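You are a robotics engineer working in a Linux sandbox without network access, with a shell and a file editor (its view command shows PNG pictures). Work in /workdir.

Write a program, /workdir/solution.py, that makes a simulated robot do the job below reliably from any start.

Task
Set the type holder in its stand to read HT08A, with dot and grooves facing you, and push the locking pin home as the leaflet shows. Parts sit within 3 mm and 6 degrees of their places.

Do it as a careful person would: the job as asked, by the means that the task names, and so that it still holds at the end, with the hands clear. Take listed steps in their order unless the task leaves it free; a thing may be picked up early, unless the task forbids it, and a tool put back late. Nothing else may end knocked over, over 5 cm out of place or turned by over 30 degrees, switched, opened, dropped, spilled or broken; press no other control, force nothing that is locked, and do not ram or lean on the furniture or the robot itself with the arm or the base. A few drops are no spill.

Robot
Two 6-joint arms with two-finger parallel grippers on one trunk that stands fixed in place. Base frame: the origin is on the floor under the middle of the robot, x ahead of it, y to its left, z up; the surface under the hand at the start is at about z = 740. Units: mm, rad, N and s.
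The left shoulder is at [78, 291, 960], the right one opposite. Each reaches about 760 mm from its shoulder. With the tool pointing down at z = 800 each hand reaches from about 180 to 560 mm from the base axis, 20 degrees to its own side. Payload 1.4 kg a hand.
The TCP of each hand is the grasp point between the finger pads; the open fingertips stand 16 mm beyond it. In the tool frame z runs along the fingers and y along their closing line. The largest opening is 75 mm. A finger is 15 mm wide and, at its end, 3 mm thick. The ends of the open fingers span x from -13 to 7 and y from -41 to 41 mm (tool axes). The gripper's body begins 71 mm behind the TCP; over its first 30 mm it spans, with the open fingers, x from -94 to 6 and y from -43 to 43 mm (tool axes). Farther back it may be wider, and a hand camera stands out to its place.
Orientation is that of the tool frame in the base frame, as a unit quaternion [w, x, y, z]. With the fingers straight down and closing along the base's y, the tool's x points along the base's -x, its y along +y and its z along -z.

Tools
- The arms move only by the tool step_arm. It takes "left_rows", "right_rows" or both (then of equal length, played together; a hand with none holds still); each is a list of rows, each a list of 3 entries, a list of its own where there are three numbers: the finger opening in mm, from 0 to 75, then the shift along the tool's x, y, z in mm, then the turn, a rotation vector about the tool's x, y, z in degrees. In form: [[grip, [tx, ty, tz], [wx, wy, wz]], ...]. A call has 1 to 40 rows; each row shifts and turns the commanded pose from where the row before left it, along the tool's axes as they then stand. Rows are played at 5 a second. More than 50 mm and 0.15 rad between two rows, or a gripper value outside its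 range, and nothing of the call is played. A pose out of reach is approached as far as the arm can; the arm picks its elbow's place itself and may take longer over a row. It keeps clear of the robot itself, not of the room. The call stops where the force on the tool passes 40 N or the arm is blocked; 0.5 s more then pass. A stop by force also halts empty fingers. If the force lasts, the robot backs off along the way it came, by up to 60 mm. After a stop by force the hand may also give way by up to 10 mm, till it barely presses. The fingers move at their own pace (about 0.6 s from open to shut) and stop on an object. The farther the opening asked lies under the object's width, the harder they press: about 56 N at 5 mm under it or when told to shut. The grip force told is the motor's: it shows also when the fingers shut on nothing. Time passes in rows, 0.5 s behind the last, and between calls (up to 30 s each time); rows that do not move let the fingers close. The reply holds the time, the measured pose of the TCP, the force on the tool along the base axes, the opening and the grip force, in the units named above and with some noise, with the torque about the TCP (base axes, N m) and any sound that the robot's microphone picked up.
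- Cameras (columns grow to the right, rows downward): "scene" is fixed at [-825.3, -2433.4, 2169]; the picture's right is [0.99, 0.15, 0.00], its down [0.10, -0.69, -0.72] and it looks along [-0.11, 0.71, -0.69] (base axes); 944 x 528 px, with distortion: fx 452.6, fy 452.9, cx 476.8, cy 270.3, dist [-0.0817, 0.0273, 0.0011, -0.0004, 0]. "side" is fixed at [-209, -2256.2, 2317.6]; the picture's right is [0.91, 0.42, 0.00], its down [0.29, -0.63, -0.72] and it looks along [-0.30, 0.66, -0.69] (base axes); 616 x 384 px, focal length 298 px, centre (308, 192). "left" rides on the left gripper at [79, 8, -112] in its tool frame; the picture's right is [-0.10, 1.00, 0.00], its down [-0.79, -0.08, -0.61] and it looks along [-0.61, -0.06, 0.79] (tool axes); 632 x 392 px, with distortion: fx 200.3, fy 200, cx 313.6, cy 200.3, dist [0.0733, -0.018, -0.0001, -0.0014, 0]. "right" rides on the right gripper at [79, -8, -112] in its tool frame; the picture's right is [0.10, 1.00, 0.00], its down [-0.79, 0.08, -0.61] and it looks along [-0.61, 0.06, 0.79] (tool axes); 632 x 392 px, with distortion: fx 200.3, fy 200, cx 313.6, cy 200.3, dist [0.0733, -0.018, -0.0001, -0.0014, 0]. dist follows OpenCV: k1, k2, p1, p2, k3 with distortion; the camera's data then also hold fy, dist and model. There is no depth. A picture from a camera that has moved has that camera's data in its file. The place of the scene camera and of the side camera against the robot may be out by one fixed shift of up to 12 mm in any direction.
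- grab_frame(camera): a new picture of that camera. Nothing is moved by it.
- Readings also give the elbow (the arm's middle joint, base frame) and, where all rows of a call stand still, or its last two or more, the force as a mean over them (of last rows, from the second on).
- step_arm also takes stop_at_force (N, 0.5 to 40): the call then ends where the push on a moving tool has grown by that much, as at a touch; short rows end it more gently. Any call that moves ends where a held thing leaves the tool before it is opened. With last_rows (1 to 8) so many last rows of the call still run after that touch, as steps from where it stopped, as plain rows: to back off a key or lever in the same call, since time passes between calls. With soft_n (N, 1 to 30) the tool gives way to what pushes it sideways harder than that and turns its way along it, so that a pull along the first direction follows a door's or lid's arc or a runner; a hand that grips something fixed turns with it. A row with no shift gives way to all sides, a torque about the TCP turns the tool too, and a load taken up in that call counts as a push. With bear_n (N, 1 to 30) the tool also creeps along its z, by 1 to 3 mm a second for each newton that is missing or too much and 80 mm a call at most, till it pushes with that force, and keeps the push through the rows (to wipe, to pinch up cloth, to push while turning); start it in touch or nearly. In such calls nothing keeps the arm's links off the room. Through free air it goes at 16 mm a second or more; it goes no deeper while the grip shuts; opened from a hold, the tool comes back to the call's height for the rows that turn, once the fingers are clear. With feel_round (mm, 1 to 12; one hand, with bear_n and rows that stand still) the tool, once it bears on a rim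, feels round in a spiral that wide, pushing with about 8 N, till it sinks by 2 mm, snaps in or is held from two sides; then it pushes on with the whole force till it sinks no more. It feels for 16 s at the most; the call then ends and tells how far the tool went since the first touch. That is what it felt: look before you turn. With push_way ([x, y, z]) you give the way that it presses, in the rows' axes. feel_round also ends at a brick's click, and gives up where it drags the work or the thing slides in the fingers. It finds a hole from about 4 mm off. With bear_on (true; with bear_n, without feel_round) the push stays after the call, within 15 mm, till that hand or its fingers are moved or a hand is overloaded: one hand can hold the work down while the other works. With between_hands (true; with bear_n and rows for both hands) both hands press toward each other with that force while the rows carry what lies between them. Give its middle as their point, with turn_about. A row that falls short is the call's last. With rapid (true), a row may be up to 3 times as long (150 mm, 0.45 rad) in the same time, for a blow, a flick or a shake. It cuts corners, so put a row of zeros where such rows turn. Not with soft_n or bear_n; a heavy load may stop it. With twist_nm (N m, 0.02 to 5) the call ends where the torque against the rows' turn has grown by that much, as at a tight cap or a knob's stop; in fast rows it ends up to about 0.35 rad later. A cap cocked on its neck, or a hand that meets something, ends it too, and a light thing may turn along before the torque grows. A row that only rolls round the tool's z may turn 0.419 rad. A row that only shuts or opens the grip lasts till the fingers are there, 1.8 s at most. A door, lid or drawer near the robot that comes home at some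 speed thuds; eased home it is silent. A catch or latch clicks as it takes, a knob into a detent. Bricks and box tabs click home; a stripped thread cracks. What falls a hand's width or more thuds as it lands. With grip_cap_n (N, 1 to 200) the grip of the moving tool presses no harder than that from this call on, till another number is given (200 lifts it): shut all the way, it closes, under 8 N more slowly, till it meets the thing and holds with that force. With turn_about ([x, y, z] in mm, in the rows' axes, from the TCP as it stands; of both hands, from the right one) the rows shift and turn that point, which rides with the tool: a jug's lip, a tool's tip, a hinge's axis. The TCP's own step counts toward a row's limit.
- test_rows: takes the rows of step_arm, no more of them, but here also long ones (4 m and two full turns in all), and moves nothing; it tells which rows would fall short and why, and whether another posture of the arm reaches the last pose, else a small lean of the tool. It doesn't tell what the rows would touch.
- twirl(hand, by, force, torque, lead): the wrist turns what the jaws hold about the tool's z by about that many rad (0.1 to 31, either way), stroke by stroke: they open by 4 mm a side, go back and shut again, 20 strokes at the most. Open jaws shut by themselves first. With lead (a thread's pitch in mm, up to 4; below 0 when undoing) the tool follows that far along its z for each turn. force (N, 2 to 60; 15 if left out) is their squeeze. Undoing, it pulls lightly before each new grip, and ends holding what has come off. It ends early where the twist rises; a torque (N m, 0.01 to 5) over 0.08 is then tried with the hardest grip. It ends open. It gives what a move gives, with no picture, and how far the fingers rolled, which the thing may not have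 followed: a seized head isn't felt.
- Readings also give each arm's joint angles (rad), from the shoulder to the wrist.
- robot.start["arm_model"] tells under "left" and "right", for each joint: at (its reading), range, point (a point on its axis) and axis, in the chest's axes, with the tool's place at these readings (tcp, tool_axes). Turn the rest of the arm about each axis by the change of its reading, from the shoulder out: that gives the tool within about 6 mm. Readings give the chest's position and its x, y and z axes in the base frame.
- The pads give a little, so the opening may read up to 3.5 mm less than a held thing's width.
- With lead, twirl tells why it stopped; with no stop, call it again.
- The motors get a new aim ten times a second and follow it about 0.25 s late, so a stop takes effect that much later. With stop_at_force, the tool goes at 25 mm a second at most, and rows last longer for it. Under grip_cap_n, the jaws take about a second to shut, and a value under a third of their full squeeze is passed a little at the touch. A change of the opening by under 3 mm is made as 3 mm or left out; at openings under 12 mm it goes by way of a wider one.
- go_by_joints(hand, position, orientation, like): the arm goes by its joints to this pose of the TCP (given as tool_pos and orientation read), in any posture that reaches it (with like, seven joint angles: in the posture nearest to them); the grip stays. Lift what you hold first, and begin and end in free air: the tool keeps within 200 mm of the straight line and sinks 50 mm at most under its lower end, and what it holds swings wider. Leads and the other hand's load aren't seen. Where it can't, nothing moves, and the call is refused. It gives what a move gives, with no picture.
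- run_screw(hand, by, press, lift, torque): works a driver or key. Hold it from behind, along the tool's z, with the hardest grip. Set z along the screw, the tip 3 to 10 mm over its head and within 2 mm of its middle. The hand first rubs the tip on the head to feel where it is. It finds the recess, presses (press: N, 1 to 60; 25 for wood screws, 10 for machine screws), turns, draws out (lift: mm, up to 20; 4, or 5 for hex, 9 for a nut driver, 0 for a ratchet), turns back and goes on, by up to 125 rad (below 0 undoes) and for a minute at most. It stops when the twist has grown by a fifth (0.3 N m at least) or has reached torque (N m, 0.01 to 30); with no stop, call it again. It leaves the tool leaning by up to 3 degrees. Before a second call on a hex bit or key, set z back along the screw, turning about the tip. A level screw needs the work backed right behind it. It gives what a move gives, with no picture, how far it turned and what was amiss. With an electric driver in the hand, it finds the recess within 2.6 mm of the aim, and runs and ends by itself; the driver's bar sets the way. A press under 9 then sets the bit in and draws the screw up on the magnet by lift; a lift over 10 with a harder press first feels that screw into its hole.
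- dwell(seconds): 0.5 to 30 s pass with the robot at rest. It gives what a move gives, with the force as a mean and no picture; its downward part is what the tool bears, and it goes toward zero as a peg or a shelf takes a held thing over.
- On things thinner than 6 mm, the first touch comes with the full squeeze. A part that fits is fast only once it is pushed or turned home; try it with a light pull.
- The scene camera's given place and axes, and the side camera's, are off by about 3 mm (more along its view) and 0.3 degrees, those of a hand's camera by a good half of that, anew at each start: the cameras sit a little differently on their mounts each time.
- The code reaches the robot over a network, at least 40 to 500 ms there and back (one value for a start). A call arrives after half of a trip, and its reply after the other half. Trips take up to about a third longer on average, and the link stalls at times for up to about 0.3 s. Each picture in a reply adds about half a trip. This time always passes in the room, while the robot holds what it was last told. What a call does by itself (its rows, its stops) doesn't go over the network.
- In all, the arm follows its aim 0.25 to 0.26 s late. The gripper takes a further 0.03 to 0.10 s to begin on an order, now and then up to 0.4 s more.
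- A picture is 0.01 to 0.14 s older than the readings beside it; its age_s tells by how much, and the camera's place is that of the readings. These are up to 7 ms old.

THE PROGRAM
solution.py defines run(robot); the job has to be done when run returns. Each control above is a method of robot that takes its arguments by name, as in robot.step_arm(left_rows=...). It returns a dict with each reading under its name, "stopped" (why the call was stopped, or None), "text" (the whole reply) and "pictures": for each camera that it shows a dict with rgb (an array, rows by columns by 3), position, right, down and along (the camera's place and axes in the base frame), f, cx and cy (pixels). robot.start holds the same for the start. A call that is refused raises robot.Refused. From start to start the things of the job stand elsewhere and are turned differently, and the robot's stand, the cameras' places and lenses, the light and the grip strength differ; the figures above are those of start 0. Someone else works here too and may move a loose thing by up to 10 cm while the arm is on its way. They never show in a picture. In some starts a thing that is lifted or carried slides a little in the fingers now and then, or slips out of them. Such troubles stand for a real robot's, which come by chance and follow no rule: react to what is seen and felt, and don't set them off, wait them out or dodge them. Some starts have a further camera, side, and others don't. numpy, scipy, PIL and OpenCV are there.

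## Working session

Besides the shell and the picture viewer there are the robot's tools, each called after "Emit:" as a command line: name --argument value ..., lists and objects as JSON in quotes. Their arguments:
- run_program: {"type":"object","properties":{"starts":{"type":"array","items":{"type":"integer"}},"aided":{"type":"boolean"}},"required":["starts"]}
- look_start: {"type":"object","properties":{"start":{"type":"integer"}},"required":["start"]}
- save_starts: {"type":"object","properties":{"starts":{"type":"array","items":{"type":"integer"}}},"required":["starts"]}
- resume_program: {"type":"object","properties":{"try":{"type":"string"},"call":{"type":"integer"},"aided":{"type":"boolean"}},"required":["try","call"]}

Start 0 reads:
clock: 0.0
left_tool_pos: [298.6, 154.4, 977.8]
left_orientation: [0.005, 0.005, 1.0, 0.003]
left_ft_force: [-0.9, 1.0, -0.8]
left_torque: [-0.03, 0.01, 0.02]
left_width: 74.9
left_grasp_force: 0.1
left_joint angles: [0.482, 0.168, 0.0, 1.649, 1.316, 1.58, 0.471]
left_elbow: [117.0, 270.1, 1220.1]
right_tool_pos: [318.3, -103.1, 978.6]
right_orientation: [0.002, -0.004, 1.0, 0.005]
right_ft_force: [-0.6, -0.4, -0.3]
right_torque: [-0.02, -0.03, 0.03]
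right_width: 74.9
right_grasp_force: 0.0
right_joint angles: [0.576, 0.335, 0.0, 1.438, 1.36, 1.564, 0.567]
right_elbow: [150.1, -242.2, 1209.0]
chest position: [-0.1, -0.1, 960.0]
chest axes: [[1.0, 0.0, 0.0], [0.0, 1.0, 0.0], [0.0, 0.0, 1.0]]
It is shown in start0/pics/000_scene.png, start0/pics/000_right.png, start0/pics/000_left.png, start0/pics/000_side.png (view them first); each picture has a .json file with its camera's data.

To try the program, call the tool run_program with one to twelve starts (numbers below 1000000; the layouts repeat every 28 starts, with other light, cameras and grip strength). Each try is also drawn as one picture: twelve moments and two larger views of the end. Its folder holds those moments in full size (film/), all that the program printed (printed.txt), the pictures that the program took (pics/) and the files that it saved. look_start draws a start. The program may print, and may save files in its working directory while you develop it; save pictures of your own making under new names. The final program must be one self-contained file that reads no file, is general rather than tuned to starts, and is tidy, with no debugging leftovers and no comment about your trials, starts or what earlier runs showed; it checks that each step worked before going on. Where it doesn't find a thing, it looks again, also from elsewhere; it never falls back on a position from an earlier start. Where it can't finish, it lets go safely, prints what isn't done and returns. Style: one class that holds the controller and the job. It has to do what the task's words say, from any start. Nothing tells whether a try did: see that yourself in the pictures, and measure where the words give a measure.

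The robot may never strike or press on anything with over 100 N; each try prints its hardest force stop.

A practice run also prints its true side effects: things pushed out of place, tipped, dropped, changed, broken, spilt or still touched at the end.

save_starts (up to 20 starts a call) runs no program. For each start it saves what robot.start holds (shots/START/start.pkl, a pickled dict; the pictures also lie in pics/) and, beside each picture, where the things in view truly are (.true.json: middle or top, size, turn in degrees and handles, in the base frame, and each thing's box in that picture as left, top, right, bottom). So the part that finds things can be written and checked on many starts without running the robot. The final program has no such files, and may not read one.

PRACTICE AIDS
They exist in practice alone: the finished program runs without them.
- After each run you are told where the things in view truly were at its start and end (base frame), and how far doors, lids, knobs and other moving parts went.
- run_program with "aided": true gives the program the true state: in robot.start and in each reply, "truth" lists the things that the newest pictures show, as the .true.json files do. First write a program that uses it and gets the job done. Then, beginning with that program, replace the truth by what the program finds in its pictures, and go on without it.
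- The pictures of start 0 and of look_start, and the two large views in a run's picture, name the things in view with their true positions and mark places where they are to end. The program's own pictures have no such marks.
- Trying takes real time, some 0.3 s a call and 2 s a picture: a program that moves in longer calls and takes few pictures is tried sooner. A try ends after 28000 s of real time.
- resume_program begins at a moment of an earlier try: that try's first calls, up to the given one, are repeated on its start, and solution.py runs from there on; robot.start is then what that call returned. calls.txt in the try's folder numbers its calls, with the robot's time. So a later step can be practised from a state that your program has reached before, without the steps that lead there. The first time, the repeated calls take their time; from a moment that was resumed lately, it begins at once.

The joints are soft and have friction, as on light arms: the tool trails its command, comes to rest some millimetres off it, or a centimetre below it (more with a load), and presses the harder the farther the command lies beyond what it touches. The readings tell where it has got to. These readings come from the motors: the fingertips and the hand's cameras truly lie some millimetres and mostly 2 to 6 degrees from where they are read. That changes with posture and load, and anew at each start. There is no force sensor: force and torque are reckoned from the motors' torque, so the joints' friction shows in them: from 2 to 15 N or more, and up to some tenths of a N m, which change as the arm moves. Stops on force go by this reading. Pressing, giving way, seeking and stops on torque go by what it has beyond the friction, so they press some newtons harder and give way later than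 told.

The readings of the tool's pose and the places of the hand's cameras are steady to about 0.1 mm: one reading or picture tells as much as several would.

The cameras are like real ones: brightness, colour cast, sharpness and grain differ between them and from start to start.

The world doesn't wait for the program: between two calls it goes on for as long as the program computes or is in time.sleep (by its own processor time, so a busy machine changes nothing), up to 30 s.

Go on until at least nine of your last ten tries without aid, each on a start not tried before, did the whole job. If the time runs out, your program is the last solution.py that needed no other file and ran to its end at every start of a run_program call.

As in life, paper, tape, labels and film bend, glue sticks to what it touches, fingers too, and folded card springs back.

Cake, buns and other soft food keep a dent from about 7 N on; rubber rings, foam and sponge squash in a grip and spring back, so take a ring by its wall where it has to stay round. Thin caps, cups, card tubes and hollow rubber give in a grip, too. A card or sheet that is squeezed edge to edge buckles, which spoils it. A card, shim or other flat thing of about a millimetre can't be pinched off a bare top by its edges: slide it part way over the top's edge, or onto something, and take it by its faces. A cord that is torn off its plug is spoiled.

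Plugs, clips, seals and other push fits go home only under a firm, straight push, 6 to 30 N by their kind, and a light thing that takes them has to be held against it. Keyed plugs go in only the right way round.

```bash
cd /workdir; ls -laR . | head -50; nproc; free -g; python3 -c "import cv2, scipy, numpy; print(cv2.__version__, scipy.__version__, numpy.__version__)"; for f in start0/pics/*.json; do echo $f; cat $f; echo; done
```

```text
.:
total 16
drwxr-xr-x  4 agent agent 4096 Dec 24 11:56 .
drwxr-xr-x 22 root  root  4096 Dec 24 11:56 ..
drwxr-xr-x  2 agent agent 4096 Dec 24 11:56 pics
drwxr-xr-x  3 agent agent 4096 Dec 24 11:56 start0

./pics:
total 8
drwxr-xr-x 2 agent agent 4096 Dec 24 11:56 .
drwxr-xr-x 4 agent agent 4096 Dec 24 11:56 ..

./start0:
total 12
drwxr-xr-x 3 agent agent 4096 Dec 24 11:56 .
drwxr-xr-x 4 agent agent 4096 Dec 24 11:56 ..
drwxr-xr-x 2 agent agent 4096 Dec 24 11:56 pics

./start0/pics:
total 1964
drwxr-xr-x 2 agent agent   4096 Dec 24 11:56 .
drwxr-xr-x 3 agent agent   4096 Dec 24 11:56 ..
-rw-r--r-- 1 agent agent    274 Jan  1  1970 000_left.json
-rw-r--r-- 1 agent agent 376279 Jan  1  1970 000_left.png
-rw-r--r-- 1 agent agent    276 Jan  1  1970 000_right.json
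-rw-r--r-- 1 agent agent 396784 Jan  1  1970 000_right.png
-rw-r--r-- 1 agent agent    277 Jan  1  1970 000_scene.json
-rw-r--r-- 1 agent agent 808238 Jan  1  1970 000_scene.png
-rw-r--r-- 1 agent agent    198 Jan  1  1970 000_side.json
-rw-r--r-- 1 agent agent 400959 Jan  1  1970 000_side.png
2
               total        used        free      shared  buff/cache   available
Mem:               3           0           3           0           0           3
Swap:              0           0           0
4.12.0 1.16.1 2.3.5
start0/pics/000_left.json
{"position": [219.2, 162.6, 1088.9], "right": [0.1062, 0.9943, 0.0048], "down": [0.7807, -0.0863, 0.619], "along": [0.6159, -0.062, -0.7854], "f": 200.3, "cx": 313.6, "cy": 200.3, "fy": 200.0, "dist": [0.0733, -0.018, -0.0001, -0.0014, 0], "model": "radial", "age_s": 0.025}
start0/pics/000_right.json
{"position": [239.1, -112.8, 1089.8], "right": [-0.1076, 0.9942, 0.0091], "down": [0.7847, 0.0794, 0.6147], "along": [0.6104, 0.0733, -0.7887], "f": 200.3, "cx": 313.6, "cy": 200.3, "fy": 200.0, "dist": [0.0733, -0.018, -0.0001, -0.0014, 0], "model": "radial", "age_s": 0.038}
start0/pics/000_scene.json
{"position": [-825.3, -2433.4, 2169.0], "right": [0.9887, 0.1502, 0.0], "down": [0.1041, -0.6852, -0.7209], "along": [-0.1082, 0.7127, -0.6931], "f": 452.6, "cx": 476.8, "cy": 270.3, "fy": 452.9, "dist": [-0.0817, 0.0273, 0.0011, -0.0004, 0], "model": "radial", "age_s": 0.055}
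start0/pics/000_side.json
{"position": [-209.0, -2256.2, 2317.6], "right": [0.9079, 0.4193, 0.0], "down": [0.2903, -0.6285, -0.7216], "along": [-0.3025, 0.6551, -0.6923], "f": 298.1, "cx": 308.0, "cy": 192.0, "age_s": 0.046}
```

View /workdir/start0/pics/000_scene.png

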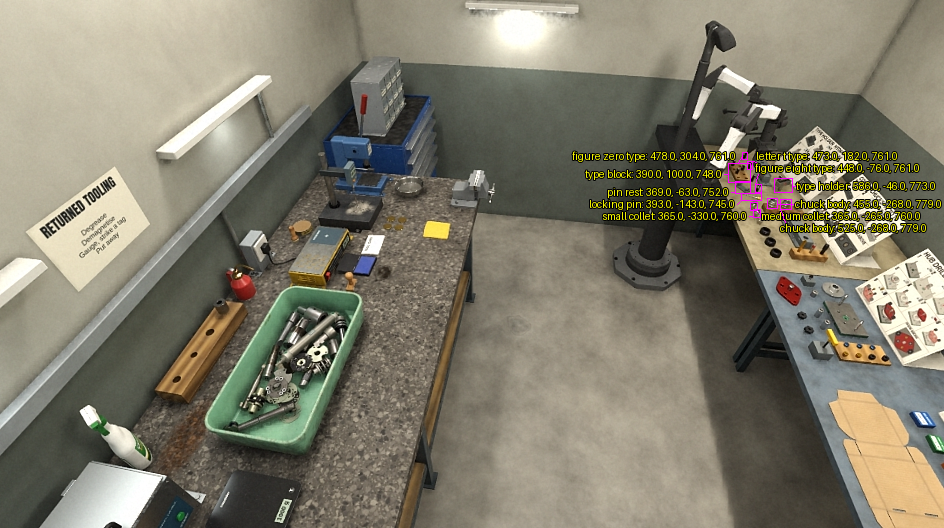

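View /workdir/start0/pics/000_right.png

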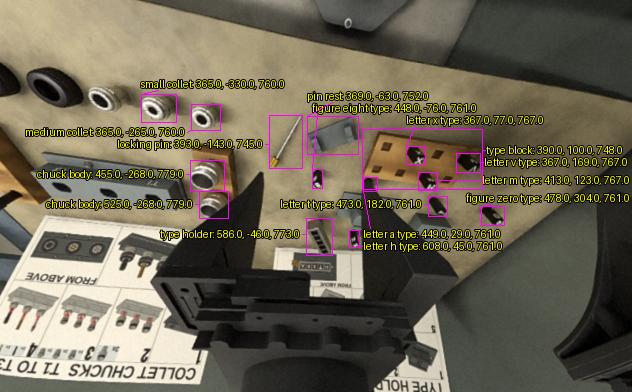

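View /workdir/start0/pics/000_left.png

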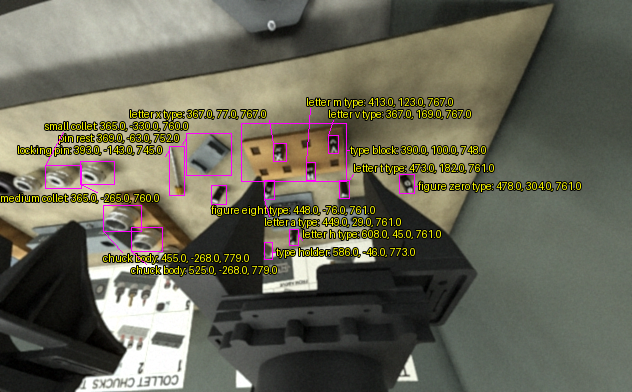

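View /workdir/start0/pics/000_side.png

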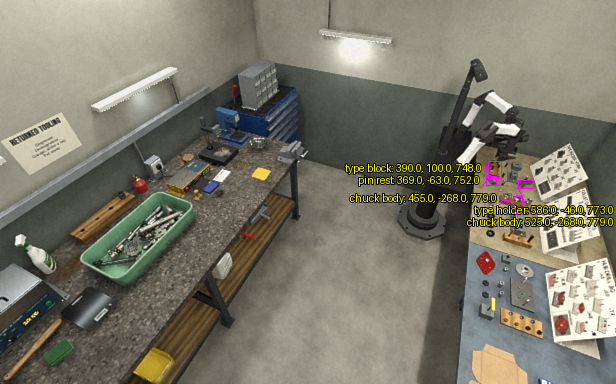

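Emit:
save_starts --starts '[0,1,2,3,4,5,6,7,8,9,10,11,12,13,14,15,16,17,18,19]'

```text
shots/0: start.pkl, pics/000_scene.true.json, pics/000_right.true.json, pics/000_left.true.json, pics/000_side.true.json
shots/1: start.pkl, pics/000_scene.true.json, pics/000_right.true.json, pics/000_left.true.json, pics/000_side.true.json
shots/2: start.pkl, pics/000_scene.true.json, pics/000_right.true.json, pics/000_left.true.json, pics/000_side.true.json
shots/3: start.pkl, pics/000_scene.true.json, pics/000_right.true.json, pics/000_left.true.json, pics/000_side.true.json
shots/4: start.pkl, pics/000_scene.true.json, pics/000_right.true.json, pics/000_left.true.json, pics/000_side.true.json
shots/5: start.pkl, pics/000_scene.true.json, pics/000_right.true.json, pics/000_left.true.json, pics/000_side.true.json
shots/6: start.pkl, pics/000_scene.true.json, pics/000_right.true.json, pics/000_left.true.json, pics/000_side.true.json
shots/7: start.pkl, pics/000_scene.true.json, pics/000_right.true.json, pics/000_left.true.json, pics/000_side.true.json
shots/8: start.pkl, pics/000_scene.true.json, pics/000_right.true.json, pics/000_left.true.json, pics/000_side.true.json
shots/9: start.pkl, pics/000_scene.true.json, pics/000_right.true.json, pics/000_left.true.json, pics/000_side.true.json
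shots/10: start.pkl, pics/000_scene.true.json, pics/000_right.true.json, pics/000_left.true.json, pics/000_side.true.json
shots/11: start.pkl, pics/000_scene.true.json, pics/000_right.true.json, pics/000_left.true.json, pics/000_side.true.json
shots/12: start.pkl, pics/000_scene.true.json, pics/000_right.true.json, pics/000_left.true.json, pics/000_side.true.json
shots/13: start.pkl, pics/000_scene.true.json, pics/000_right.true.json, pics/000_left.true.json, pics/000_side.true.json
shots/14: start.pkl, pics/000_scene.true.json, pics/000_right.true.json, pics/000_left.true.json, pics/000_side.true.json
shots/15: start.pkl, pics/000_scene.true.json, pics/000_right.true.json, pics/000_left.true.json, pics/000_side.true.json
shots/16: start.pkl, pics/000_scene.true.json, pics/000_right.true.json, pics/000_left.true.json, pics/000_side.true.json
shots/17: start.pkl, pics/000_scene.true.json, pics/000_right.true.json, pics/000_left.true.json, pics/000_side.true.json
shots/18: start.pkl, pics/000_scene.true.json, pics/000_right.true.json, pics/000_left.true.json, pics/000_side.true.json
shots/19: start.pkl, pics/000_scene.true.json, pics/000_right.true.json, pics/000_left.true.json, pics/000_side.true.json
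```

Emit:
save_starts --starts '[20,21,22,23,24,25,26,27]'

```text
shots/20: start.pkl, pics/000_scene.true.json, pics/000_right.true.json, pics/000_left.true.json, pics/000_side.true.json
shots/21: start.pkl, pics/000_scene.true.json, pics/000_right.true.json, pics/000_left.true.json, pics/000_side.true.json
shots/22: start.pkl, pics/000_scene.true.json, pics/000_right.true.json, pics/000_left.true.json, pics/000_side.true.json
shots/23: start.pkl, pics/000_scene.true.json, pics/000_right.true.json, pics/000_left.true.json, pics/000_side.true.json
shots/24: start.pkl, pics/000_scene.true.json, pics/000_right.true.json, pics/000_left.true.json, pics/000_side.true.json
shots/25: start.pkl, pics/000_scene.true.json, pics/000_right.true.json, pics/000_left.true.json, pics/000_side.true.json
shots/26: start.pkl, pics/000_scene.true.json, pics/000_right.true.json, pics/000_left.true.json, pics/000_side.true.json
shots/27: start.pkl, pics/000_scene.true.json, pics/000_right.true.json, pics/000_left.true.json, pics/000_side.true.json
```

```bash
cd /workdir; ls shots/0 shots/0/pics; cat shots/0/pics/000_right.true.json; echo; python3 -c "
import pickle
d=pickle.load(open('shots/0/start.pkl','rb'))
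for k,v in d.items():
    if k=='pictures':
        for c,p in v.items(): print(c,{a:(b if a!='rgb' else b.shape) for a,b in p.items()})
    else: print(k,repr(v))
"
```

```text
shots/0:
pics
start.pkl

shots/0/pics:
000_left.json
000_left.png
000_left.true.json
000_right.json
000_right.png
000_right.true.json
000_scene.json
000_scene.png
000_scene.true.json
000_side.json
000_side.png
000_side.true.json
{"time_s": 0.0, "things": [{"name": "type holder", "centre": [586.0, -46.0, 773.0], "size": [94.0, 27.0, 67.0], "yaw": 29.0, "tilt": 0, "foot_top_z": [740.0, 807.0], "box": [306, 218, 332, 255]}, {"name": "figure eight type", "centre": [448.0, -76.0, 761.0], "size": [14.0, 14.0, 43.0], "yaw": -37.0, "tilt": 0, "foot_top_z": [740.0, 783.0], "box": [312, 169, 322, 188]}, {"name": "letter a type", "centre": [449.0, 29.0, 761.0], "size": [14.0, 14.0, 43.0], "yaw": -125.0, "tilt": 0, "foot_top_z": [740.0, 783.0], "box": [363, 177, 377, 191]}, {"name": "letter h type", "centre": [608.0, 45.0, 761.0], "size": [14.0, 14.0, 43.0], "yaw": -44.0, "tilt": 0, "foot_top_z": [740.0, 783.0], "box": [349, 230, 359, 247]}, {"name": "figure zero type", "centre": [478.0, 304.0, 761.0], "size": [14.0, 14.0, 43.0], "yaw": -77.0, "tilt": 0, "foot_top_z": [740.0, 783.0], "box": [481, 206, 504, 225]}, {"name": "letter t type", "centre": [473.0, 182.0, 761.0], "size": [14.0, 14.0, 43.0], "yaw": 168.0, "tilt": 0, "foot_top_z": [740.0, 783.0], "box": [428, 196, 447, 216]}, {"name": "locking pin", "centre": [393.0, -143.0, 745.0], "size": [108.0, 14.0, 14.0], "yaw": -24.0, "tilt": 15, "foot_top_z": [733.0, 756.0], "box": [269, 115, 302, 168]}, {"name": "letter v type", "centre": [367.0, 169.0, 767.0], "size": [14.0, 14.0, 43.0], "yaw": -90.0, "tilt": 0, "foot_top_z": [746.0, 789.0], "box": [456, 153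, 480, 172]}, {"name": "letter x type", "centre": [367.0, 77.0, 767.0], "size": [14.0, 14.0, 43.0], "yaw": -90.0, "tilt": 0, "foot_top_z": [746.0, 789.0], "box": [406, 146, 425, 164]}, {"name": "pin rest", "centre": [369.0, -63.0, 752.0], "size": [80.0, 40.0, 24.0], "yaw": -59.0, "tilt": 0, "foot_top_z": [740.0, 764.0], "box": [307, 116, 358, 154]}, {"name": "letter m type", "centre": [413.0, 123.0, 767.0], "size": [14.0, 14.0, 43.0], "yaw": -90.0, "tilt": 0, "foot_top_z": [746.0, 789.0], "box": [418, 172, 437, 190]}, {"name": "type block", "centre": [390.0, 100.0, 748.0], "size": [176.0, 84.0, 16.0], "yaw": -90.0, "tilt": 0, "foot_top_z": [740.0, 756.0], "box": [362, 129, 482, 189]}, {"name": "medium collet", "centre": [365.0, -265.0, 760.0], "size": [32.0, 32.0, 40.0], "yaw": -90.0, "tilt": 0, "foot_top_z": [740.0, 780.0], "box": [191, 104, 220, 130]}, {"name": "chuck body", "centre": [455.0, -268.0, 779.0], "size": [42.0, 42.0, 66.0], "yaw": -90.0, "tilt": 0, "foot_top_z": [746.0, 812.0], "box": [190, 160, 224, 191]}, {"name": "small collet", "centre": [365.0, -330.0, 760.0], "size": [32.0, 32.0, 40.0], "yaw": -90.0, "tilt": 0, "foot_top_z": [740.0, 780.0], "box": [141, 94, 176, 122]}, {"name": "chuck body", "centre": [525.0, -268.0, 779.0], "size": [42.0, 42.0, 66.0], "yaw": -90.0, "tilt": 0, "foot_top_z": [746.0, 812.0], "box": [199, 191, 228, 218]}]}
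stopped None
text 'clock: 0.0\nleft_tool_pos: [298.6, 154.4, 977.8]\nleft_orientation: [0.005, 0.005, 1.0, 0.003]\nleft_ft_force: [-0.9, 1.0, -0.8]\nleft_torque: [-0.03, 0.01, 0.02]\nleft_width: 74.9\nleft_grasp_force: 0.1\nleft_joint angles: [0.482, 0.168, 0.0, 1.649, 1.316, 1.58, 0.471]\nleft_elbow: [117.0, 270.1, 1220.1]\nright_tool_pos: [318.3, -103.1, 978.6]\nright_orientation: [0.002, -0.004, 1.0, 0.005]\nright_ft_force: [-0.6, -0.4, -0.3]\nright_torque: [-0.02, -0.03, 0.03]\nright_width: 74.9\nright_grasp_force: 0.0\nright_joint angles: [0.576, 0.335, 0.0, 1.438, 1.36, 1.564, 0.567]\nright_elbow: [150.1, -242.2, 1209.0]\nchest position: [-0.1, -0.1, 960.0]\nchest axes: [[1.0, 0.0, 0.0], [0.0, 1.0, 0.0], [0.0, 0.0, 1.0]]'
clock 0.0
left_tool_pos [298.6, 154.4, 977.8]
left_orientation [0.005, 0.005, 1.0, 0.003]
left_ft_force [-0.9, 1.0, -0.8]
left_torque [-0.03, 0.01, 0.02]
left_width 74.9
left_grasp_force 0.1
left_joint angles [0.482, 0.168, 0.0, 1.649, 1.316, 1.58, 0.471]
left_elbow [117.0, 270.1, 1220.1]
right_tool_pos [318.3, -103.1, 978.6]
right_orientation [0.002, -0.004, 1.0, 0.005]
right_ft_force [-0.6, -0.4, -0.3]
right_torque [-0.02, -0.03, 0.03]
right_width 74.9
right_grasp_force 0.0
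right_joint angles [0.576, 0.335, 0.0, 1.438, 1.36, 1.564, 0.567]
right_elbow [150.1, -242.2, 1209.0]
chest position [-0.1, -0.1, 960.0]
chest axes [[1.0, 0.0, 0.0], [0.0, 1.0, 0.0], [0.0, 0.0, 1.0]]
scene {'position': array([ -825.3, -2433.4,  2169. ]), 'right': array([0.9887, 0.1502, 0.    ]), 'down': array([ 0.1041, -0.6852, -0.7209]), 'along': array([-0.1082,  0.7127, -0.6931]), 'f': 452.6, 'cx': 476.8, 'cy': 270.3, 'fy': 452.9, 'dist': array([-0.0817,  0.0273,  0.0011, -0.0004,  0.    ]), 'model': 'radial', 'age_s': 0.055, 'rgb': (528, 944, 3)}
right {'position': array([ 239.1, -112.8, 1089.8]), 'right': array([-0.1076,  0.9942,  0.0091]), 'down': array([0.7847, 0.0794, 0.6147]), 'along': array([ 0.6104,  0.0733, -0.7887]), 'f': 200.3, 'cx': 313.6, 'cy': 200.3, 'fy': 200.0, 'dist': array([ 0.0733, -0.018 , -0.0001, -0.0014,  0.    ]), 'model': 'radial', 'age_s': 0.038, 'rgb': (392, 632, 3)}
left {'position': array([ 219.2,  162.6, 1088.9]), 'right': array([0.1062, 0.9943, 0.0048]), 'down': array([ 0.7807, -0.0863,  0.619 ]), 'along': array([ 0.6159, -0.062 , -0.7854]), 'f': 200.3, 'cx': 313.6, 'cy': 200.3, 'fy': 200.0, 'dist': array([ 0.0733, -0.018 , -0.0001, -0.0014,  0.    ]), 'model': 'radial', 'age_s': 0.025, 'rgb': (392, 632, 3)}
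side {'position': array([ -209. , -2256.2,  2317.6]), 'right': array([0.9079, 0.4193, 0.    ]), 'down': array([ 0.2903, -0.6285, -0.7216]), 'along': array([-0.3025,  0.6551, -0.6923]), 'f': 298.1, 'cx': 308.0, 'cy': 192.0, 'age_s': 0.046, 'rgb': (384, 616, 3)}
arm_model {'left': {'at': [0.48171, 0.16825, 0.0, 1.64934, 1.31685, 1.57952, 0.47159], 'range': [[-2.58309, 3.01942], [-1.53589, 2.05949], [0.0, 0.0], [0.03491, 3.05433], [-1.53589, 1.53589], [0.03491, 3.10669], [-2.05949, 2.05949]], 'point': [[60.0, 300.0, -40.9], [77.7, 290.7, 0.0], [77.7, 290.7, 0.0], [116.9, 270.2, 260.3], [340.4, 153.4, 258.6], [375.9, 134.9, 184.9], [341.3, 153.3, 149.3]], 'axis': [[0.0, 0.0, -1.0], [0.4632, 0.8862, 0.0], [0.0, 0.0, 0.0], [0.4632, 0.8862, 0.0], [0.4632, 0.8862, 0.0], [0.8862, -0.4632, 0.0073], [-0.0105, -0.0044, 0.9999]], 'slides': [False, False, False, False, False, False, False], 'tcp': [298.7, 154.3, 17.9], 'tool_axes': [[-0.9999, 0.0101, -0.0105], [0.0101, 0.9999, 0.0045], [0.0105, 0.0044, -0.9999]]}, 'right': {'at': [0.57544, 0.33475, 0.0, 1.43763, 1.36031, 1.56451, 0.56653], 'range': [[-2.58309, 3.01942], [-1.53589, 2.05949], [0.0, 0.0], [0.03491, 3.05433], [-1.53589, 1.53589], [0.03491, 3.10669], [-2.05949, 2.05949]], 'point': [[60.0, -300.0, -40.9], [76.8, -289.1, 0.0], [76.8, -289.1, 0.0], [149.5, -241.9, 249.3], [361.0, -104.7, 259.1], [394.7, -82.9, 185.4], [361.7, -104.0, 149.8]], 'axis': [[0.0, 0.0, 1.0], [-0.5442, 0.839, 0.0], [0.0, 0.0, 0.0], [-0.5442, 0.839, 0.0], [-0.5442, 0.839, 0.0], [-0.8389, -0.5442, -0.0089], [0.004, 0.0101, -0.9999]], 'slides': [False, False, False, False, False, False, False], 'tcp': [318.2, -103.1, 18.6], 'tool_axes': [[-1.0, -0.0089, -0.0041], [-0.0089, 0.9999, 0.0101], [0.004, 0.0101, -0.9999]]}}
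```

```bash
cd /workdir; cat > summ.py <<'E'
import json,glob,pickle
for s in range(28):
    T={}
    for f in glob.glob(f'shots/{s}/pics/*.true.json'):
        for t in json.load(open(f))['things']:
            T[t['name']]=t
    d=pickle.load(open(f'shots/{s}/start.pkl','rb'))
    print('start',s,d['left_tool_pos'],d['right_tool_pos'],list(d['pictures']), d['pictures']['left']['f'],d['pictures']['left']['rgb'].shape, d['chest position'])
    for n in sorted(T):
        if 'collet' in n or 'chuck' in n: continue
        t=T[n]; print('   ',n,t['centre'],t['yaw'],t['tilt'],t['size'] if 'letter' not in n and 'figure' not in n else '')
E
python3 summ.py | head -150
```

```text
start 0 [298.6, 154.4, 977.8] [318.3, -103.1, 978.6] ['scene', 'right', 'left', 'side'] 200.3 (392, 632, 3) [-0.1, -0.1, 960.0]
    figure eight type [448.0, -76.0, 761.0] -37.0 0 
    figure zero type [478.0, 304.0, 761.0] -77.0 0 
    letter a type [449.0, 29.0, 761.0] -125.0 0 
    letter h type [608.0, 45.0, 761.0] -44.0 0 
    letter m type [413.0, 123.0, 767.0] -90.0 0 
    letter t type [473.0, 182.0, 761.0] 168.0 0 
    letter v type [367.0, 169.0, 767.0] -90.0 0 
    letter x type [367.0, 77.0, 767.0] -90.0 0 
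    locking pin [393.0, -143.0, 745.0] -24.0 15 [108.0, 14.0, 14.0]
    pin rest [369.0, -63.0, 752.0] -59.0 0 [80.0, 40.0, 24.0]
    type block [390.0, 100.0, 748.0] -90.0 0 [176.0, 84.0, 16.0]
    type holder [586.0, -46.0, 773.0] 29.0 0 [94.0, 27.0, 67.0]
start 1 [309.6, 131.3, 978.1] [309.8, -129.2, 978.3] ['scene', 'right', 'left', 'side'] 200.3 (392, 632, 3) [-0.1, -0.1, 960.2]
    figure eight type [428.0, -54.0, 761.0] -32.0 0 
    figure zero type [302.0, -23.0, 761.0] 29.0 0 
    letter a type [475.0, 285.0, 761.0] -26.0 0 
    letter h type [523.0, 308.0, 761.0] 107.0 0 
    letter m type [363.0, 123.0, 767.0] -90.0 0 
    letter t type [363.0, -197.0, 761.0] -42.0 0 
    letter v type [317.0, 169.0, 767.0] -90.0 0 
    letter x type [317.0, 77.0, 767.0] -90.0 0 
    locking pin [446.0, -173.0, 745.0] 122.0 75 [108.0, 14.0, 14.0]
    pin rest [350.0, -95.0, 752.0] -90.0 0 [80.0, 40.0, 24.0]
    type block [340.0, 100.0, 748.0] -90.0 0 [176.0, 84.0, 16.0]
    type holder [499.0, -6.0, 781.0] -123.0 0 [94.0, 27.0, 67.0]
start 2 [323.1, 228.7, 1006.7] [277.2, -434.5, 976.8] ['scene', 'right', 'left', 'side'] 200.3 (392, 632, 3) [0.1, -0.2, 960.1]
    figure eight type [427.0, 322.0, 761.0] 86.0 0 
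    figure zero type [345.0, 25.0, 761.0] -19.0 0 
    holder block [500.0, 250.0, 759.0] -90.0 0 [68.0, 68.0, 38.0]
    knurled nut [320.0, -425.0, 752.0] -90.0 0 [50.0, 50.0, 24.0]
    letter a type [579.0, 93.0, 761.0] -157.0 0 
    letter h type [412.0, -34.0, 761.0] -109.0 0 
    letter m type [363.0, 173.0, 767.0] -90.0 0 
    letter t type [476.0, 355.0, 761.0] -162.0 0 
    letter v type [317.0, 219.0, 767.0] -90.0 0 
    letter x type [317.0, 127.0, 767.0] -90.0 0 
    locking pin [542.0, -121.0, 745.0] 169.0 15 [108.0, 14.0, 14.0]
    type block [340.0, 150.0, 748.0] -90.0 0 [176.0, 84.0, 16.0]
    type holder [479.0, 191.0, 773.0] 12.0 0 [94.0, 27.0, 67.0]
start 3 [293.4, 162.6, 1010.5] [265.3, -451.3, 1016.1] ['scene', 'right', 'left', 'side'] 200.3 (392, 632, 3) [0.1, -0.2, 959.8]
    figure eight type [425.0, 176.0, 761.0] -149.0 0 
    figure zero type [311.0, -4.0, 761.0] -44.0 0 
    knurled nut [320.0, -475.0, 752.0] -90.0 0 [50.0, 50.0, 24.0]
    letter a type [237.0, 75.0, 761.0] -122.0 0 
    letter h type [467.0, -162.0, 761.0] -128.0 0 
    letter m type [363.0, 123.0, 767.0] -90.0 0 
    letter t type [411.0, 254.0, 761.0] -173.0 0 
    letter v type [317.0, 169.0, 767.0] -90.0 0 
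    letter x type [317.0, 77.0, 767.0] -90.0 0 
    locking pin [413.0, -54.0, 745.0] 121.0 15 [108.0, 14.0, 14.0]
    type block [340.0, 100.0, 748.0] -90.0 0 [176.0, 84.0, 16.0]
    type holder [529.0, -64.0, 753.0] -164.0 90 [94.0, 27.0, 67.0]
start 4 [283.9, 178.0, 999.6] [263.4, -76.3, 978.1] ['scene', 'right', 'left', 'side'] 200.3 (392, 632, 3) [-0.1, 0.1, 960.0]
    figure eight type [408.0, 163.0, 761.0] -159.0 0 
    figure zero type [248.0, -54.0, 761.0] 136.0 0 
    holder block [500.0, 201.0, 759.0] -91.0 0 [68.0, 68.0, 38.0]
    letter a type [367.0, 309.0, 761.0] 154.0 0 
    letter h type [402.0, 39.0, 761.0] 37.0 0 
    letter m type [363.0, 123.0, 767.0] -90.0 0 
    letter t type [303.0, 220.0, 761.0] -42.0 0 
    letter v type [317.0, 169.0, 767.0] -90.0 0 
    letter x type [317.0, 77.0, 767.0] -90.0 0 
    locking pin [483.0, -65.0, 745.0] -171.0 15 [108.0, 14.0, 14.0]
    pin rest [350.0, -95.0, 752.0] -90.0 0 [80.0, 40.0, 24.0]
    type block [340.0, 100.0, 748.0] -90.0 0 [176.0, 84.0, 16.0]
    type holder [495.0, 139.0, 769.0] -1.0 45 [94.0, 27.0, 67.0]
start 5 [287.5, 170.7, 1030.9] [316.3, -108.0, 978.8] ['scene', 'right', 'left', 'side'] 200.3 (392, 632, 3) [-0.1, 0.1, 960.1]
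    figure eight type [266.0, -8.0, 761.0] 128.0 0 
    figure zero type [332.0, -164.0, 761.0] 109.0 0 
    letter a type [433.0, 235.0, 761.0] 125.0 0 
    letter h type [502.0, -73.0, 761.0] -180.0 0 
    letter m type [363.0, 173.0, 767.0] -90.0 0 
    letter t type [464.0, -3.0, 761.0] 90.0 0 
    letter v type [317.0, 219.0, 767.0] -90.0 0 
    letter x type [317.0, 127.0, 767.0] -90.0 0 
    locking pin [416.0, -113.0, 745.0] 46.0 15 [108.0, 14.0, 14.0]
    pin rest [350.0, -45.0, 752.0] -90.0 0 [80.0, 40.0, 24.0]
    type block [340.0, 150.0, 748.0] -90.0 0 [176.0, 84.0, 16.0]
    type holder [496.0, 148.0, 781.0] 147.0 0 [94.0, 27.0, 67.0]
start 6 [325.8, 223.8, 978.1] [294.6, -401.2, 977.8] ['scene', 'right', 'left', 'side'] 200.3 (392, 632, 3) [-0.1, 0.1, 960.0]
    figure eight type [327.0, -25.0, 761.0] -159.0 0 
    figure zero type [380.0, -48.0, 761.0] 103.0 0 
    knurled nut [270.0, -475.0, 752.0] -90.0 0 [50.0, 50.0, 24.0]
    letter a type [433.0, 144.0, 747.0] -177.0 90 
    letter h type [201.0, -5.0, 761.0] 40.0 0 
    letter m type [313.0, 123.0, 767.0] -90.0 0 
    letter t type [520.0, -16.0, 761.0] 25.0 0 
    letter v type [267.0, 169.0, 767.0] -90.0 0 
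    letter x type [267.0, 77.0, 767.0] -90.0 0 
    locking pin [369.0, 150.0, 745.0] 78.0 15 [108.0, 14.0, 14.0]
    type block [290.0, 100.0, 748.0] -90.0 0 [176.0, 84.0, 16.0]
    type holder [499.0, 287.0, 773.0] -123.0 0 [94.0, 27.0, 67.0]
start 7 [312.2, 243.9, 977.9] [268.5, -55.5, 978.0] ['scene', 'right', 'left', 'side'] 200.3 (392, 632, 3) [0.1, -0.1, 960.1]
    figure eight type [521.0, 254.0, 761.0] 82.0 0 
    figure zero type [346.0, 123.0, 761.0] 161.0 0 
    letter a type [508.0, 294.0, 761.0] -108.0 0 
    letter h type [510.0, 181.0, 747.0] 88.0 90 
    letter m type [462.0, 223.0, 767.0] -91.0 0 
    letter t type [366.0, 315.0, 761.0] 8.0 0 
    letter v type [416.0, 270.0, 767.0] -91.0 0 
    letter x type [415.0, 178.0, 767.0] -94.0 0 
    locking pin [372.0, 11.0, 745.0] -72.0 15 [108.0, 14.0, 14.0]
    pin rest [450.0, 5.0, 752.0] -90.0 0 [80.0, 40.0, 24.0]
    type block [438.0, 201.0, 748.0] -91.0 0 [176.0, 84.0, 16.0]
    type holder [494.0, 80.0, 758.0] 48.0 73 [94.0, 27.0, 67.0]
start 8 [307.5, 251.0, 1006.7] [289.4, -412.6, 977.4] ['scene', 'right', 'left', 'side'] 200.3 (392, 632, 3) [0.1, -0.2, 960.2]
    figure eight type [583.0, 167.0, 747.0] -179.0 90 
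    figure zero type [605.0, 185.0, 761.0] -119.0 0 
    knurled nut [370.0, -425.0, 752.0] -90.0 0 [50.0, 50.0, 24.0]
    letter a type [485.0, -152.0, 761.0] -39.0 0 
    letter h type [466.0, -38.0, 761.0] -68.0 0 
    letter m type [421.0, 173.0, 767.0] -99.0 0 
    letter t type [511.0, 162.0, 769.0] -125.0 0 
    letter v type [383.0, 226.0, 767.0] -99.0 0 
    letter x type [368.0, 135.0, 767.0] -99.0 0 
    locking pin [395.0, 71.0, 759.0] 80.0 6 [108.0, 14.0, 14.0]
    type block [395.0, 154.0, 748.0] -99.0 0 [176.0, 84.0, 16.0]
    type holder [492.0, 332.0, 773.0] 169.0 0 [94.0, 27.0, 67.0]
start 9 [268.9, 289.4, 1006.1] [273.6, -5.4, 978.8] ['scene', 'right', 'left', 'side'] 200.3 (392, 632, 3) [-0.0, -0.2, 960.1]
    figure eight type [327.0, -11.0, 761.0] -52.0 0 
    figure zero type [437.0, 321.0, 761.0] -59.0 0 
    holder block [550.0, 250.0, 759.0] -90.0 0 [68.0, 68.0, 38.0]
    letter a type [470.0, 218.0, 761.0] -74.0 0 
    letter h type [415.0, -121.0, 761.0] -100.0 0 
    letter m type [353.0, 150.0, 767.0] -73.0 0 
    letter t type [631.0, 192.0, 761.0] 34.0 0 
    letter v type [296.0, 180.0, 767.0] -73.0 0 
    letter x type [323.0, 92.0, 767.0] -73.0 0 
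    locking pin [366.0, 203.0, 757.0] -165.0 9 [108.0, 14.0, 14.0]
    pin rest [400.0, -45.0, 752.0] -90.0 0 [80.0, 40.0, 24.0]
    type block [338.0, 121.0, 748.0] -73.0 0 [176.0, 84.0, 16.0]
    type holder [585.0, 56.0, 773.0] 51.0 0 [94.0, 27.0, 67.0]
start 10 [297.3, 152.1, 978.0] [267.1, -65.7, 1014.8] ['scene', 'right', 'left', 'side'] 200.3 (392, 632, 3) [0.1, -0.1, 960.2]
    figure eight type [198.0, -28.0, 761.0] -60.0 0 
    figure zero type [417.0, -139.0, 761.0] -155.0 0 
    holder block [450.0, 200.0, 759.0] -90.0 0 [68.0, 68.0, 38.0]
    letter a type [515.0, 204.0, 761.0] 20.0 0 
    letter h type [349.0, -209.0, 761.0] 57.0 0 
    letter m type [337.0, 177.0, 767.0] -88.0 0 
    letter t type [231.0, -49.0, 761.0] 0.0 0 
    letter v type [289.0, 221.0, 767.0] -88.0 0 
    letter x type [293.0, 129.0, 767.0] -88.0 0 
    locking pin [358.0, 90.0, 759.0] -178.0 7 [108.0, 14.0, 14.0]
    pin rest [300.0, -95.0, 752.0] -90.0 0 [80.0, 40.0, 24.0]
    type block [315.0, 153.0, 748.0] -88.0 0 [176.0, 84.0, 16.0]
    type holder [490.0, 65.0, 773.0] -157.0 0 [94.0, 27.0, 67.0]
start 11 [274.0, 193.4, 1028.4] [270.0, -47.0, 998.1] ['scene', 'right', 'left', 'side'] 200.3 (392, 632, 3) [-0.1, -0.0, 959.9]
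    figure eight type [392.0, 35.0, 761.0] 123.0 0 
    figure zero type [441.0, 230.0, 761.0] -141.0 0 
```

```bash
cd /workdir; python3 summ.py | tail -n +151 | grep -v "letter [mvx]"
```

```text
    letter a type [576.0, 87.0, 761.0] 143.0 0 
    letter h type [309.0, 288.0, 761.0] 126.0 0 
    letter t type [549.0, 4.0, 761.0] -138.0 0 
    locking pin [281.0, -115.0, 745.0] -4.0 15 [108.0, 14.0, 14.0]
    pin rest [350.0, -45.0, 752.0] -90.0 0 [80.0, 40.0, 24.0]
    type block [340.0, 150.0, 748.0] -90.0 0 [176.0, 84.0, 16.0]
    type holder [246.0, 131.0, 773.0] -101.0 0 [94.0, 27.0, 67.0]
start 12 [257.3, 94.7, 1025.9] [303.3, -141.1, 978.4] ['scene', 'right', 'left', 'side'] 200.3 (392, 632, 3) [-0.2, -0.0, 960.2]
    figure eight type [573.0, -98.0, 761.0] 38.0 0 
    figure zero type [414.0, -13.0, 761.0] 162.0 0 
    letter a type [306.0, 63.0, 761.0] -70.0 0 
    letter h type [346.0, -47.0, 761.0] -171.0 0 
    letter t type [494.0, -56.0, 761.0] -123.0 0 
    locking pin [354.0, -210.0, 745.0] -145.0 165 [108.0, 14.0, 14.0]
    pin rest [381.0, -132.0, 752.0] -80.0 0 [80.0, 40.0, 24.0]
    type block [390.0, 100.0, 748.0] -90.0 0 [176.0, 84.0, 16.0]
    type holder [476.0, 131.0, 773.0] 76.0 0 [94.0, 27.0, 67.0]
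start 13 [297.0, 156.5, 1024.7] [271.9, -37.7, 978.6] ['scene', 'right', 'left', 'side'] 200.3 (392, 632, 3) [-0.1, -0.0, 959.9]
    figure eight type [446.0, 295.0, 761.0] 14.0 0 
    figure zero type [298.0, 29.0, 761.0] 75.0 0 
    holder block [550.0, 200.0, 759.0] -90.0 0 [68.0, 68.0, 38.0]
    letter a type [374.0, 245.0, 761.0] -81.0 0 
    letter h type [472.0, -67.0, 761.0] -46.0 0 
    letter t type [457.0, 33.0, 761.0] 129.0 0 
    locking pin [430.0, -185.0, 745.0] 4.0 45 [108.0, 14.0, 14.0]
    pin rest [400.0, -95.0, 752.0] -90.0 0 [80.0, 40.0, 24.0]
    type block [390.0, 100.0, 748.0] -90.0 0 [176.0, 84.0, 16.0]
    type holder [481.0, 222.0, 773.0] 60.0 0 [94.0, 27.0, 67.0]
start 14 [318.6, 282.7, 977.9] [272.3, -17.1, 978.8] ['scene', 'right', 'left', 'side'] 200.3 (392, 632, 3) [-0.1, -0.0, 960.1]
    figure eight type [572.0, 180.0, 761.0] -5.0 0 
    figure zero type [467.0, -35.0, 747.0] 81.0 90 
    holder block [500.0, 200.0, 759.0] -90.0 0 [68.0, 68.0, 38.0]
    letter a type [399.0, 73.0, 758.0] 57.0 63 
    letter h type [460.0, 277.0, 761.0] 95.0 0 
    letter t type [547.0, 66.0, 761.0] 34.0 0 
    locking pin [252.0, 151.0, 745.0] -47.0 15 [108.0, 14.0, 14.0]
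    pin rest [350.0, -95.0, 752.0] -90.0 0 [80.0, 40.0, 24.0]
    type block [340.0, 100.0, 748.0] -90.0 0 [176.0, 84.0, 16.0]
    type holder [551.0, 281.0, 773.0] -112.0 0 [94.0, 27.0, 67.0]
start 15 [304.8, 140.1, 978.3] [313.3, -116.5, 978.7] ['scene', 'right', 'left', 'side'] 200.3 (392, 632, 3) [0.0, 0.1, 959.8]
    figure eight type [319.0, -182.0, 761.0] 61.0 0 
    figure zero type [396.0, -42.0, 761.0] 158.0 0 
    holder block [450.0, 200.0, 759.0] -90.0 0 [68.0, 68.0, 38.0]
    letter a type [254.0, -167.0, 761.0] 120.0 0 
    letter h type [262.0, -95.0, 761.0] -25.0 0 
    letter t type [369.0, 165.0, 761.0] 137.0 0 
    locking pin [283.0, -6.0, 745.0] 66.0 105 [108.0, 14.0, 14.0]
    pin rest [319.0, -55.0, 752.0] -83.0 0 [80.0, 40.0, 24.0]
    type block [284.0, 137.0, 748.0] -83.0 0 [176.0, 84.0, 16.0]
    type holder [504.0, 127.0, 773.0] -47.0 0 [94.0, 27.0, 67.0]
start 16 [336.9, 208.4, 978.2] [308.8, -128.2, 978.4] ['scene', 'right', 'left', 'side'] 200.3 (392, 632, 3) [0.1, 0.0, 959.9]
    figure eight type [606.0, -61.0, 761.0] -100.0 0 
    figure zero type [499.0, 138.0, 761.0] 0.0 0 
    holder block [550.0, 200.0, 759.0] -90.0 0 [68.0, 68.0, 38.0]
    letter a type [418.0, -179.0, 761.0] 156.0 0 
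    letter h type [318.0, 209.0, 761.0] -14.0 0 
    letter t type [283.0, -56.0, 761.0] 145.0 0 
    locking pin [496.0, -125.0, 745.0] 40.0 15 [108.0, 14.0, 14.0]
    pin rest [400.0, -95.0, 752.0] -90.0 0 [80.0, 40.0, 24.0]
    type block [390.0, 100.0, 748.0] -90.0 0 [176.0, 84.0, 16.0]
    type holder [584.0, 310.0, 773.0] -48.0 0 [94.0, 27.0, 67.0]
start 17 [312.8, 243.5, 978.1] [291.3, -411.5, 976.8] ['scene', 'right', 'left', 'side'] 200.3 (392, 632, 3) [0.1, -0.1, 960.2]
    figure eight type [484.0, -120.0, 761.0] -135.0 0 
    figure zero type [473.0, 238.0, 761.0] -49.0 0 
    knurled nut [370.0, -475.0, 752.0] -90.0 0 [50.0, 50.0, 24.0]
    letter a type [463.0, 156.0, 761.0] 36.0 0 
    letter h type [624.0, 38.0, 761.0] 47.0 0 
    letter t type [336.0, -163.0, 761.0] 159.0 0 
    locking pin [506.0, -34.0, 750.0] 125.0 9 [108.0, 14.0, 14.0]
    type block [390.0, 100.0, 748.0] -90.0 0 [176.0, 84.0, 16.0]
    type holder [518.0, 135.0, 773.0] 86.0 0 [94.0, 27.0, 67.0]
start 18 [327.1, 330.3, 977.9] [272.5, -10.5, 979.0] ['scene', 'right', 'left', 'side'] 200.3 (392, 632, 3) [-0.2, 0.0, 959.9]
    figure eight type [495.0, 104.0, 769.0] 41.0 0 
    figure zero type [489.0, 386.0, 761.0] -121.0 0 
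    holder block [500.0, 300.0, 759.0] -90.0 0 [68.0, 68.0, 38.0]
    letter a type [381.0, -96.0, 761.0] 94.0 0 
    letter h type [330.0, 76.0, 761.0] -150.0 0 
    letter t type [487.0, 2.0, 761.0] -77.0 0 
    locking pin [442.0, 74.0, 745.0] -179.0 15 [108.0, 14.0, 14.0]
    pin rest [350.0, 5.0, 752.0] -90.0 0 [80.0, 40.0, 24.0]
    type block [340.0, 200.0, 748.0] -90.0 0 [176.0, 84.0, 16.0]
    type holder [569.0, 415.0, 773.0] -80.0 0 [94.0, 27.0, 67.0]
start 19 [310.0, 129.6, 999.1] [315.4, -110.5, 978.7] ['scene', 'right', 'left', 'side'] 200.3 (392, 632, 3) [0.1, -0.0, 960.1]
    figure eight type [441.0, 209.0, 761.0] 161.0 0 
    figure zero type [468.0, -13.0, 761.0] 141.0 0 
    letter a type [312.0, -107.0, 761.0] -40.0 0 
    letter h type [502.0, 84.0, 769.0] 38.0 0 
    letter t type [408.0, 160.0, 761.0] 10.0 0 
    locking pin [420.0, -84.0, 745.0] 81.0 45 [108.0, 14.0, 14.0]
    pin rest [380.0, -15.0, 752.0] -88.0 0 [80.0, 40.0, 24.0]
    type block [340.0, 150.0, 748.0] -90.0 0 [176.0, 84.0, 16.0]
    type holder [559.0, 94.0, 773.0] 90.0 0 [94.0, 27.0, 67.0]
start 20 [337.9, 206.3, 978.4] [309.4, -126.1, 978.4] ['scene', 'right', 'left', 'side'] 200.3 (392, 632, 3) [-0.1, -0.1, 960.0]
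    figure eight type [400.0, 49.0, 761.0] -100.0 0 
    figure zero type [504.0, 67.0, 769.0] 16.0 0 
    holder block [500.0, 250.0, 759.0] -90.0 0 [68.0, 68.0, 38.0]
    letter a type [523.0, 4.0, 761.0] -174.0 0 
    letter h type [547.0, 182.0, 761.0] 1.0 0 
    letter t type [474.0, -74.0, 761.0] 179.0 0 
    locking pin [367.0, -59.0, 745.0] -87.0 75 [108.0, 14.0, 14.0]
    pin rest [321.0, -53.0, 752.0] -115.0 0 [80.0, 40.0, 24.0]
    type block [339.0, 150.0, 748.0] -90.0 0 [176.0, 84.0, 16.0]
    type holder [402.0, 147.0, 761.0] -91.0 66 [94.0, 27.0, 67.0]
start 21 [326.7, 326.0, 977.9] [305.1, -376.2, 975.3] ['scene', 'right', 'left', 'side'] 200.3 (392, 632, 3) [0.1, 0.0, 959.9]
    figure eight type [244.0, -30.0, 761.0] 129.0 0 
    figure zero type [317.0, 291.0, 761.0] 89.0 0 
    holder block [450.0, 200.0, 759.0] -90.0 0 [68.0, 68.0, 38.0]
    knurled nut [270.0, -475.0, 752.0] -90.0 0 [50.0, 50.0, 24.0]
    letter a type [401.0, 105.0, 769.0] -122.0 0 
    letter h type [188.0, 67.0, 761.0] 175.0 0 
    letter t type [476.0, 294.0, 761.0] -64.0 0 
    locking pin [198.0, 152.0, 745.0] 106.0 15 [108.0, 14.0, 14.0]
    type holder [469.0, 91.0, 773.0] -108.0 0 [94.0, 27.0, 67.0]
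start 22 [325.4, 224.7, 978.4] [279.2, -429.9, 998.4] ['scene', 'right', 'left', 'side'] 200.3 (392, 632, 3) [0.1, -0.1, 960.1]
    figure eight type [351.0, 26.0, 761.0] -129.0 0 
    figure zero type [370.0, 235.0, 761.0] 74.0 0 
    knurled nut [420.0, -475.0, 752.0] -90.0 0 [50.0, 50.0, 24.0]
    letter a type [534.0, 255.0, 761.0] 73.0 0 
    letter h type [522.0, 191.0, 761.0] 168.0 0 
    letter t type [337.0, -76.0, 761.0] -41.0 0 
    locking pin [426.0, -77.0, 745.0] -96.0 15 [108.0, 14.0, 14.0]
    type block [440.0, 100.0, 748.0] -90.0 0 [176.0, 84.0, 16.0]
    type holder [620.0, -70.0, 773.0] 158.0 0 [94.0, 27.0, 67.0]
start 23 [324.3, 227.9, 978.2] [267.5, -63.8, 978.0] ['scene', 'right', 'left', 'side'] 200.3 (392, 632, 3) [0.1, -0.0, 960.2]
    figure eight type [463.0, 122.0, 761.0] 172.0 0 
    figure zero type [298.0, 179.0, 761.0] 77.0 0 
    holder block [550.0, 250.0, 759.0] -90.0 0 [68.0, 68.0, 38.0]
    letter a type [312.0, 71.0, 761.0] 23.0 0 
    letter h type [615.0, 90.0, 761.0] -10.0 0 
    letter t type [414.0, 263.0, 761.0] -168.0 0 
    locking pin [543.0, -118.0, 745.0] 38.0 15 [108.0, 14.0, 14.0]
    pin rest [488.0, -51.0, 752.0] -92.0 0 [80.0, 40.0, 24.0]
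    type block [390.0, 150.0, 748.0] -90.0 0 [176.0, 84.0, 16.0]
    type holder [598.0, 356.0, 773.0] 170.0 0 [94.0, 27.0, 67.0]
start 24 [259.8, 90.9, 1013.6] [298.5, -149.7, 1010.8] ['scene', 'right', 'left', 'side'] 200.3 (392, 632, 3) [0.0, -0.2, 960.3]
    figure eight type [268.0, -2.0, 761.0] -42.0 0 
    figure zero type [264.0, 41.0, 761.0] -124.0 0 
    letter a type [551.0, 8.0, 761.0] 168.0 0 
    letter h type [346.0, 215.0, 761.0] -5.0 0 
    letter t type [420.0, 153.0, 761.0] -73.0 0 
    locking pin [307.0, -90.0, 745.0] -177.0 45 [108.0, 14.0, 14.0]
    pin rest [383.0, -92.0, 752.0] -102.0 0 [80.0, 40.0, 24.0]
    type block [340.0, 100.0, 748.0] -90.0 0 [176.0, 84.0, 16.0]
    type holder [514.0, -94.0, 773.0] 146.0 0 [94.0, 27.0, 67.0]
start 25 [325.5, 296.6, 1001.5] [269.2, -45.0, 978.5] ['scene', 'right', 'left', 'side'] 200.3 (392, 632, 3) [0.1, -0.0, 960.0]
    figure eight type [359.0, 352.0, 761.0] -166.0 0 
    figure zero type [295.0, 95.0, 761.0] -153.0 0 
    holder block [550.0, 252.0, 759.0] -90.0 0 [68.0, 68.0, 38.0]
    letter a type [311.0, 264.0, 761.0] 17.0 0 
    letter h type [359.0, 306.0, 761.0] -90.0 0 
    letter t type [486.0, 82.0, 769.0] 25.0 0 
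    locking pin [544.0, -36.0, 745.0] -154.0 15 [108.0, 14.0, 14.0]
    pin rest [400.0, -45.0, 752.0] -90.0 0 [80.0, 40.0, 24.0]
    type block [390.0, 150.0, 748.0] -90.0 0 [176.0, 84.0, 16.0]
    type holder [547.0, 189.0, 769.0] 179.0 46 [94.0, 27.0, 67.0]
start 26 [279.9, 185.3, 1015.6] [268.1, -53.6, 978.5] ['scene', 'right', 'left', 'side'] 200.3 (392, 632, 3) [-0.0, -0.1, 960.0]
    figure eight type [275.0, -57.0, 761.0] -56.0 0 
    figure zero type [346.0, -44.0, 761.0] 99.0 0 
    holder block [500.0, 200.0, 759.0] -90.0 0 [68.0, 68.0, 38.0]
    letter a type [262.0, 70.0, 761.0] -83.0 0 
    letter h type [406.0, 217.0, 761.0] -168.0 0 
    letter t type [318.0, -164.0, 761.0] -82.0 0 
    locking pin [429.0, -91.0, 745.0] -39.0 135 [108.0, 14.0, 14.0]
    pin rest [388.0, -161.0, 752.0] -120.0 0 [80.0, 40.0, 24.0]
    type block [340.0, 100.0, 748.0] -90.0 0 [176.0, 84.0, 16.0]
    type holder [400.0, 300.0, 773.0] -164.0 0 [94.0, 27.0, 67.0]
start 27 [315.9, 110.3, 978.4] [304.6, -140.2, 1021.0] ['scene', 'right', 'left', 'side'] 200.3 (392, 632, 3) [0.1, 0.1, 960.1]
    figure eight type [633.0, 109.0, 761.0] -109.0 0 
    figure zero type [402.0, -46.0, 761.0] 108.0 0 
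    holder block [600.0, 200.0, 759.0] -90.0 0 [68.0, 68.0, 38.0]
    letter a type [525.0, 182.0, 761.0] 95.0 0 
    letter h type [344.0, -57.0, 761.0] -154.0 0 
    letter t type [413.0, -126.0, 761.0] 26.0 0 
    locking pin [494.0, -160.0, 745.0] 26.0 15 [108.0, 14.0, 14.0]
    pin rest [488.0, -77.0, 752.0] -119.0 0 [80.0, 40.0, 24.0]
    type block [440.0, 100.0, 748.0] -90.0 0 [176.0, 84.0, 16.0]
    type holder [349.0, 41.0, 773.0] -112.0 0 [94.0, 27.0, 67.0]
```

Emit:
look_start --start 2

```text
clock: 0.0
left_tool_pos: [323.1, 228.7, 1006.7]
left_orientation: [0.003, 0.004, 1.0, -0.002]
left_ft_force: [-0.1, 0.0, 0.1]
left_torque: [0.0, 0.03, 0.0]
left_width: 75.0
left_grasp_force: 0.0
left_joint angles: [0.229, 0.164, 0.0, 1.541, 1.431, 1.569, 0.222]
left_elbow: [120.8, 286.0, 1219.9]
right_tool_pos: [277.2, -434.5, 976.8]
right_orientation: [-0.003, 0.003, 1.0, -0.003]
right_ft_force: [-0.2, -0.1, 0.0]
right_torque: [-0.01, -0.05, 0.0]
right_width: 75.0
right_grasp_force: 0.0
right_joint angles: [-0.473, 0.087, 0.0, 1.749, 1.311, 1.578, -0.464]
right_elbow: [97.8, -318.9, 1222.9]
chest position: [0.1, -0.2, 960.1]
chest axes: [[1.0, 0.0, 0.0], [0.0, 1.0, 0.0], [0.0, 0.0, 1.0]]
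head pan, tilt: [0.105, 1.035]
pictures: runs/003_start2/pics/000_scene.png, runs/003_start2/pics/000_right.png, runs/003_start2/pics/000_left.png, runs/003_start2/pics/000_side.png
```

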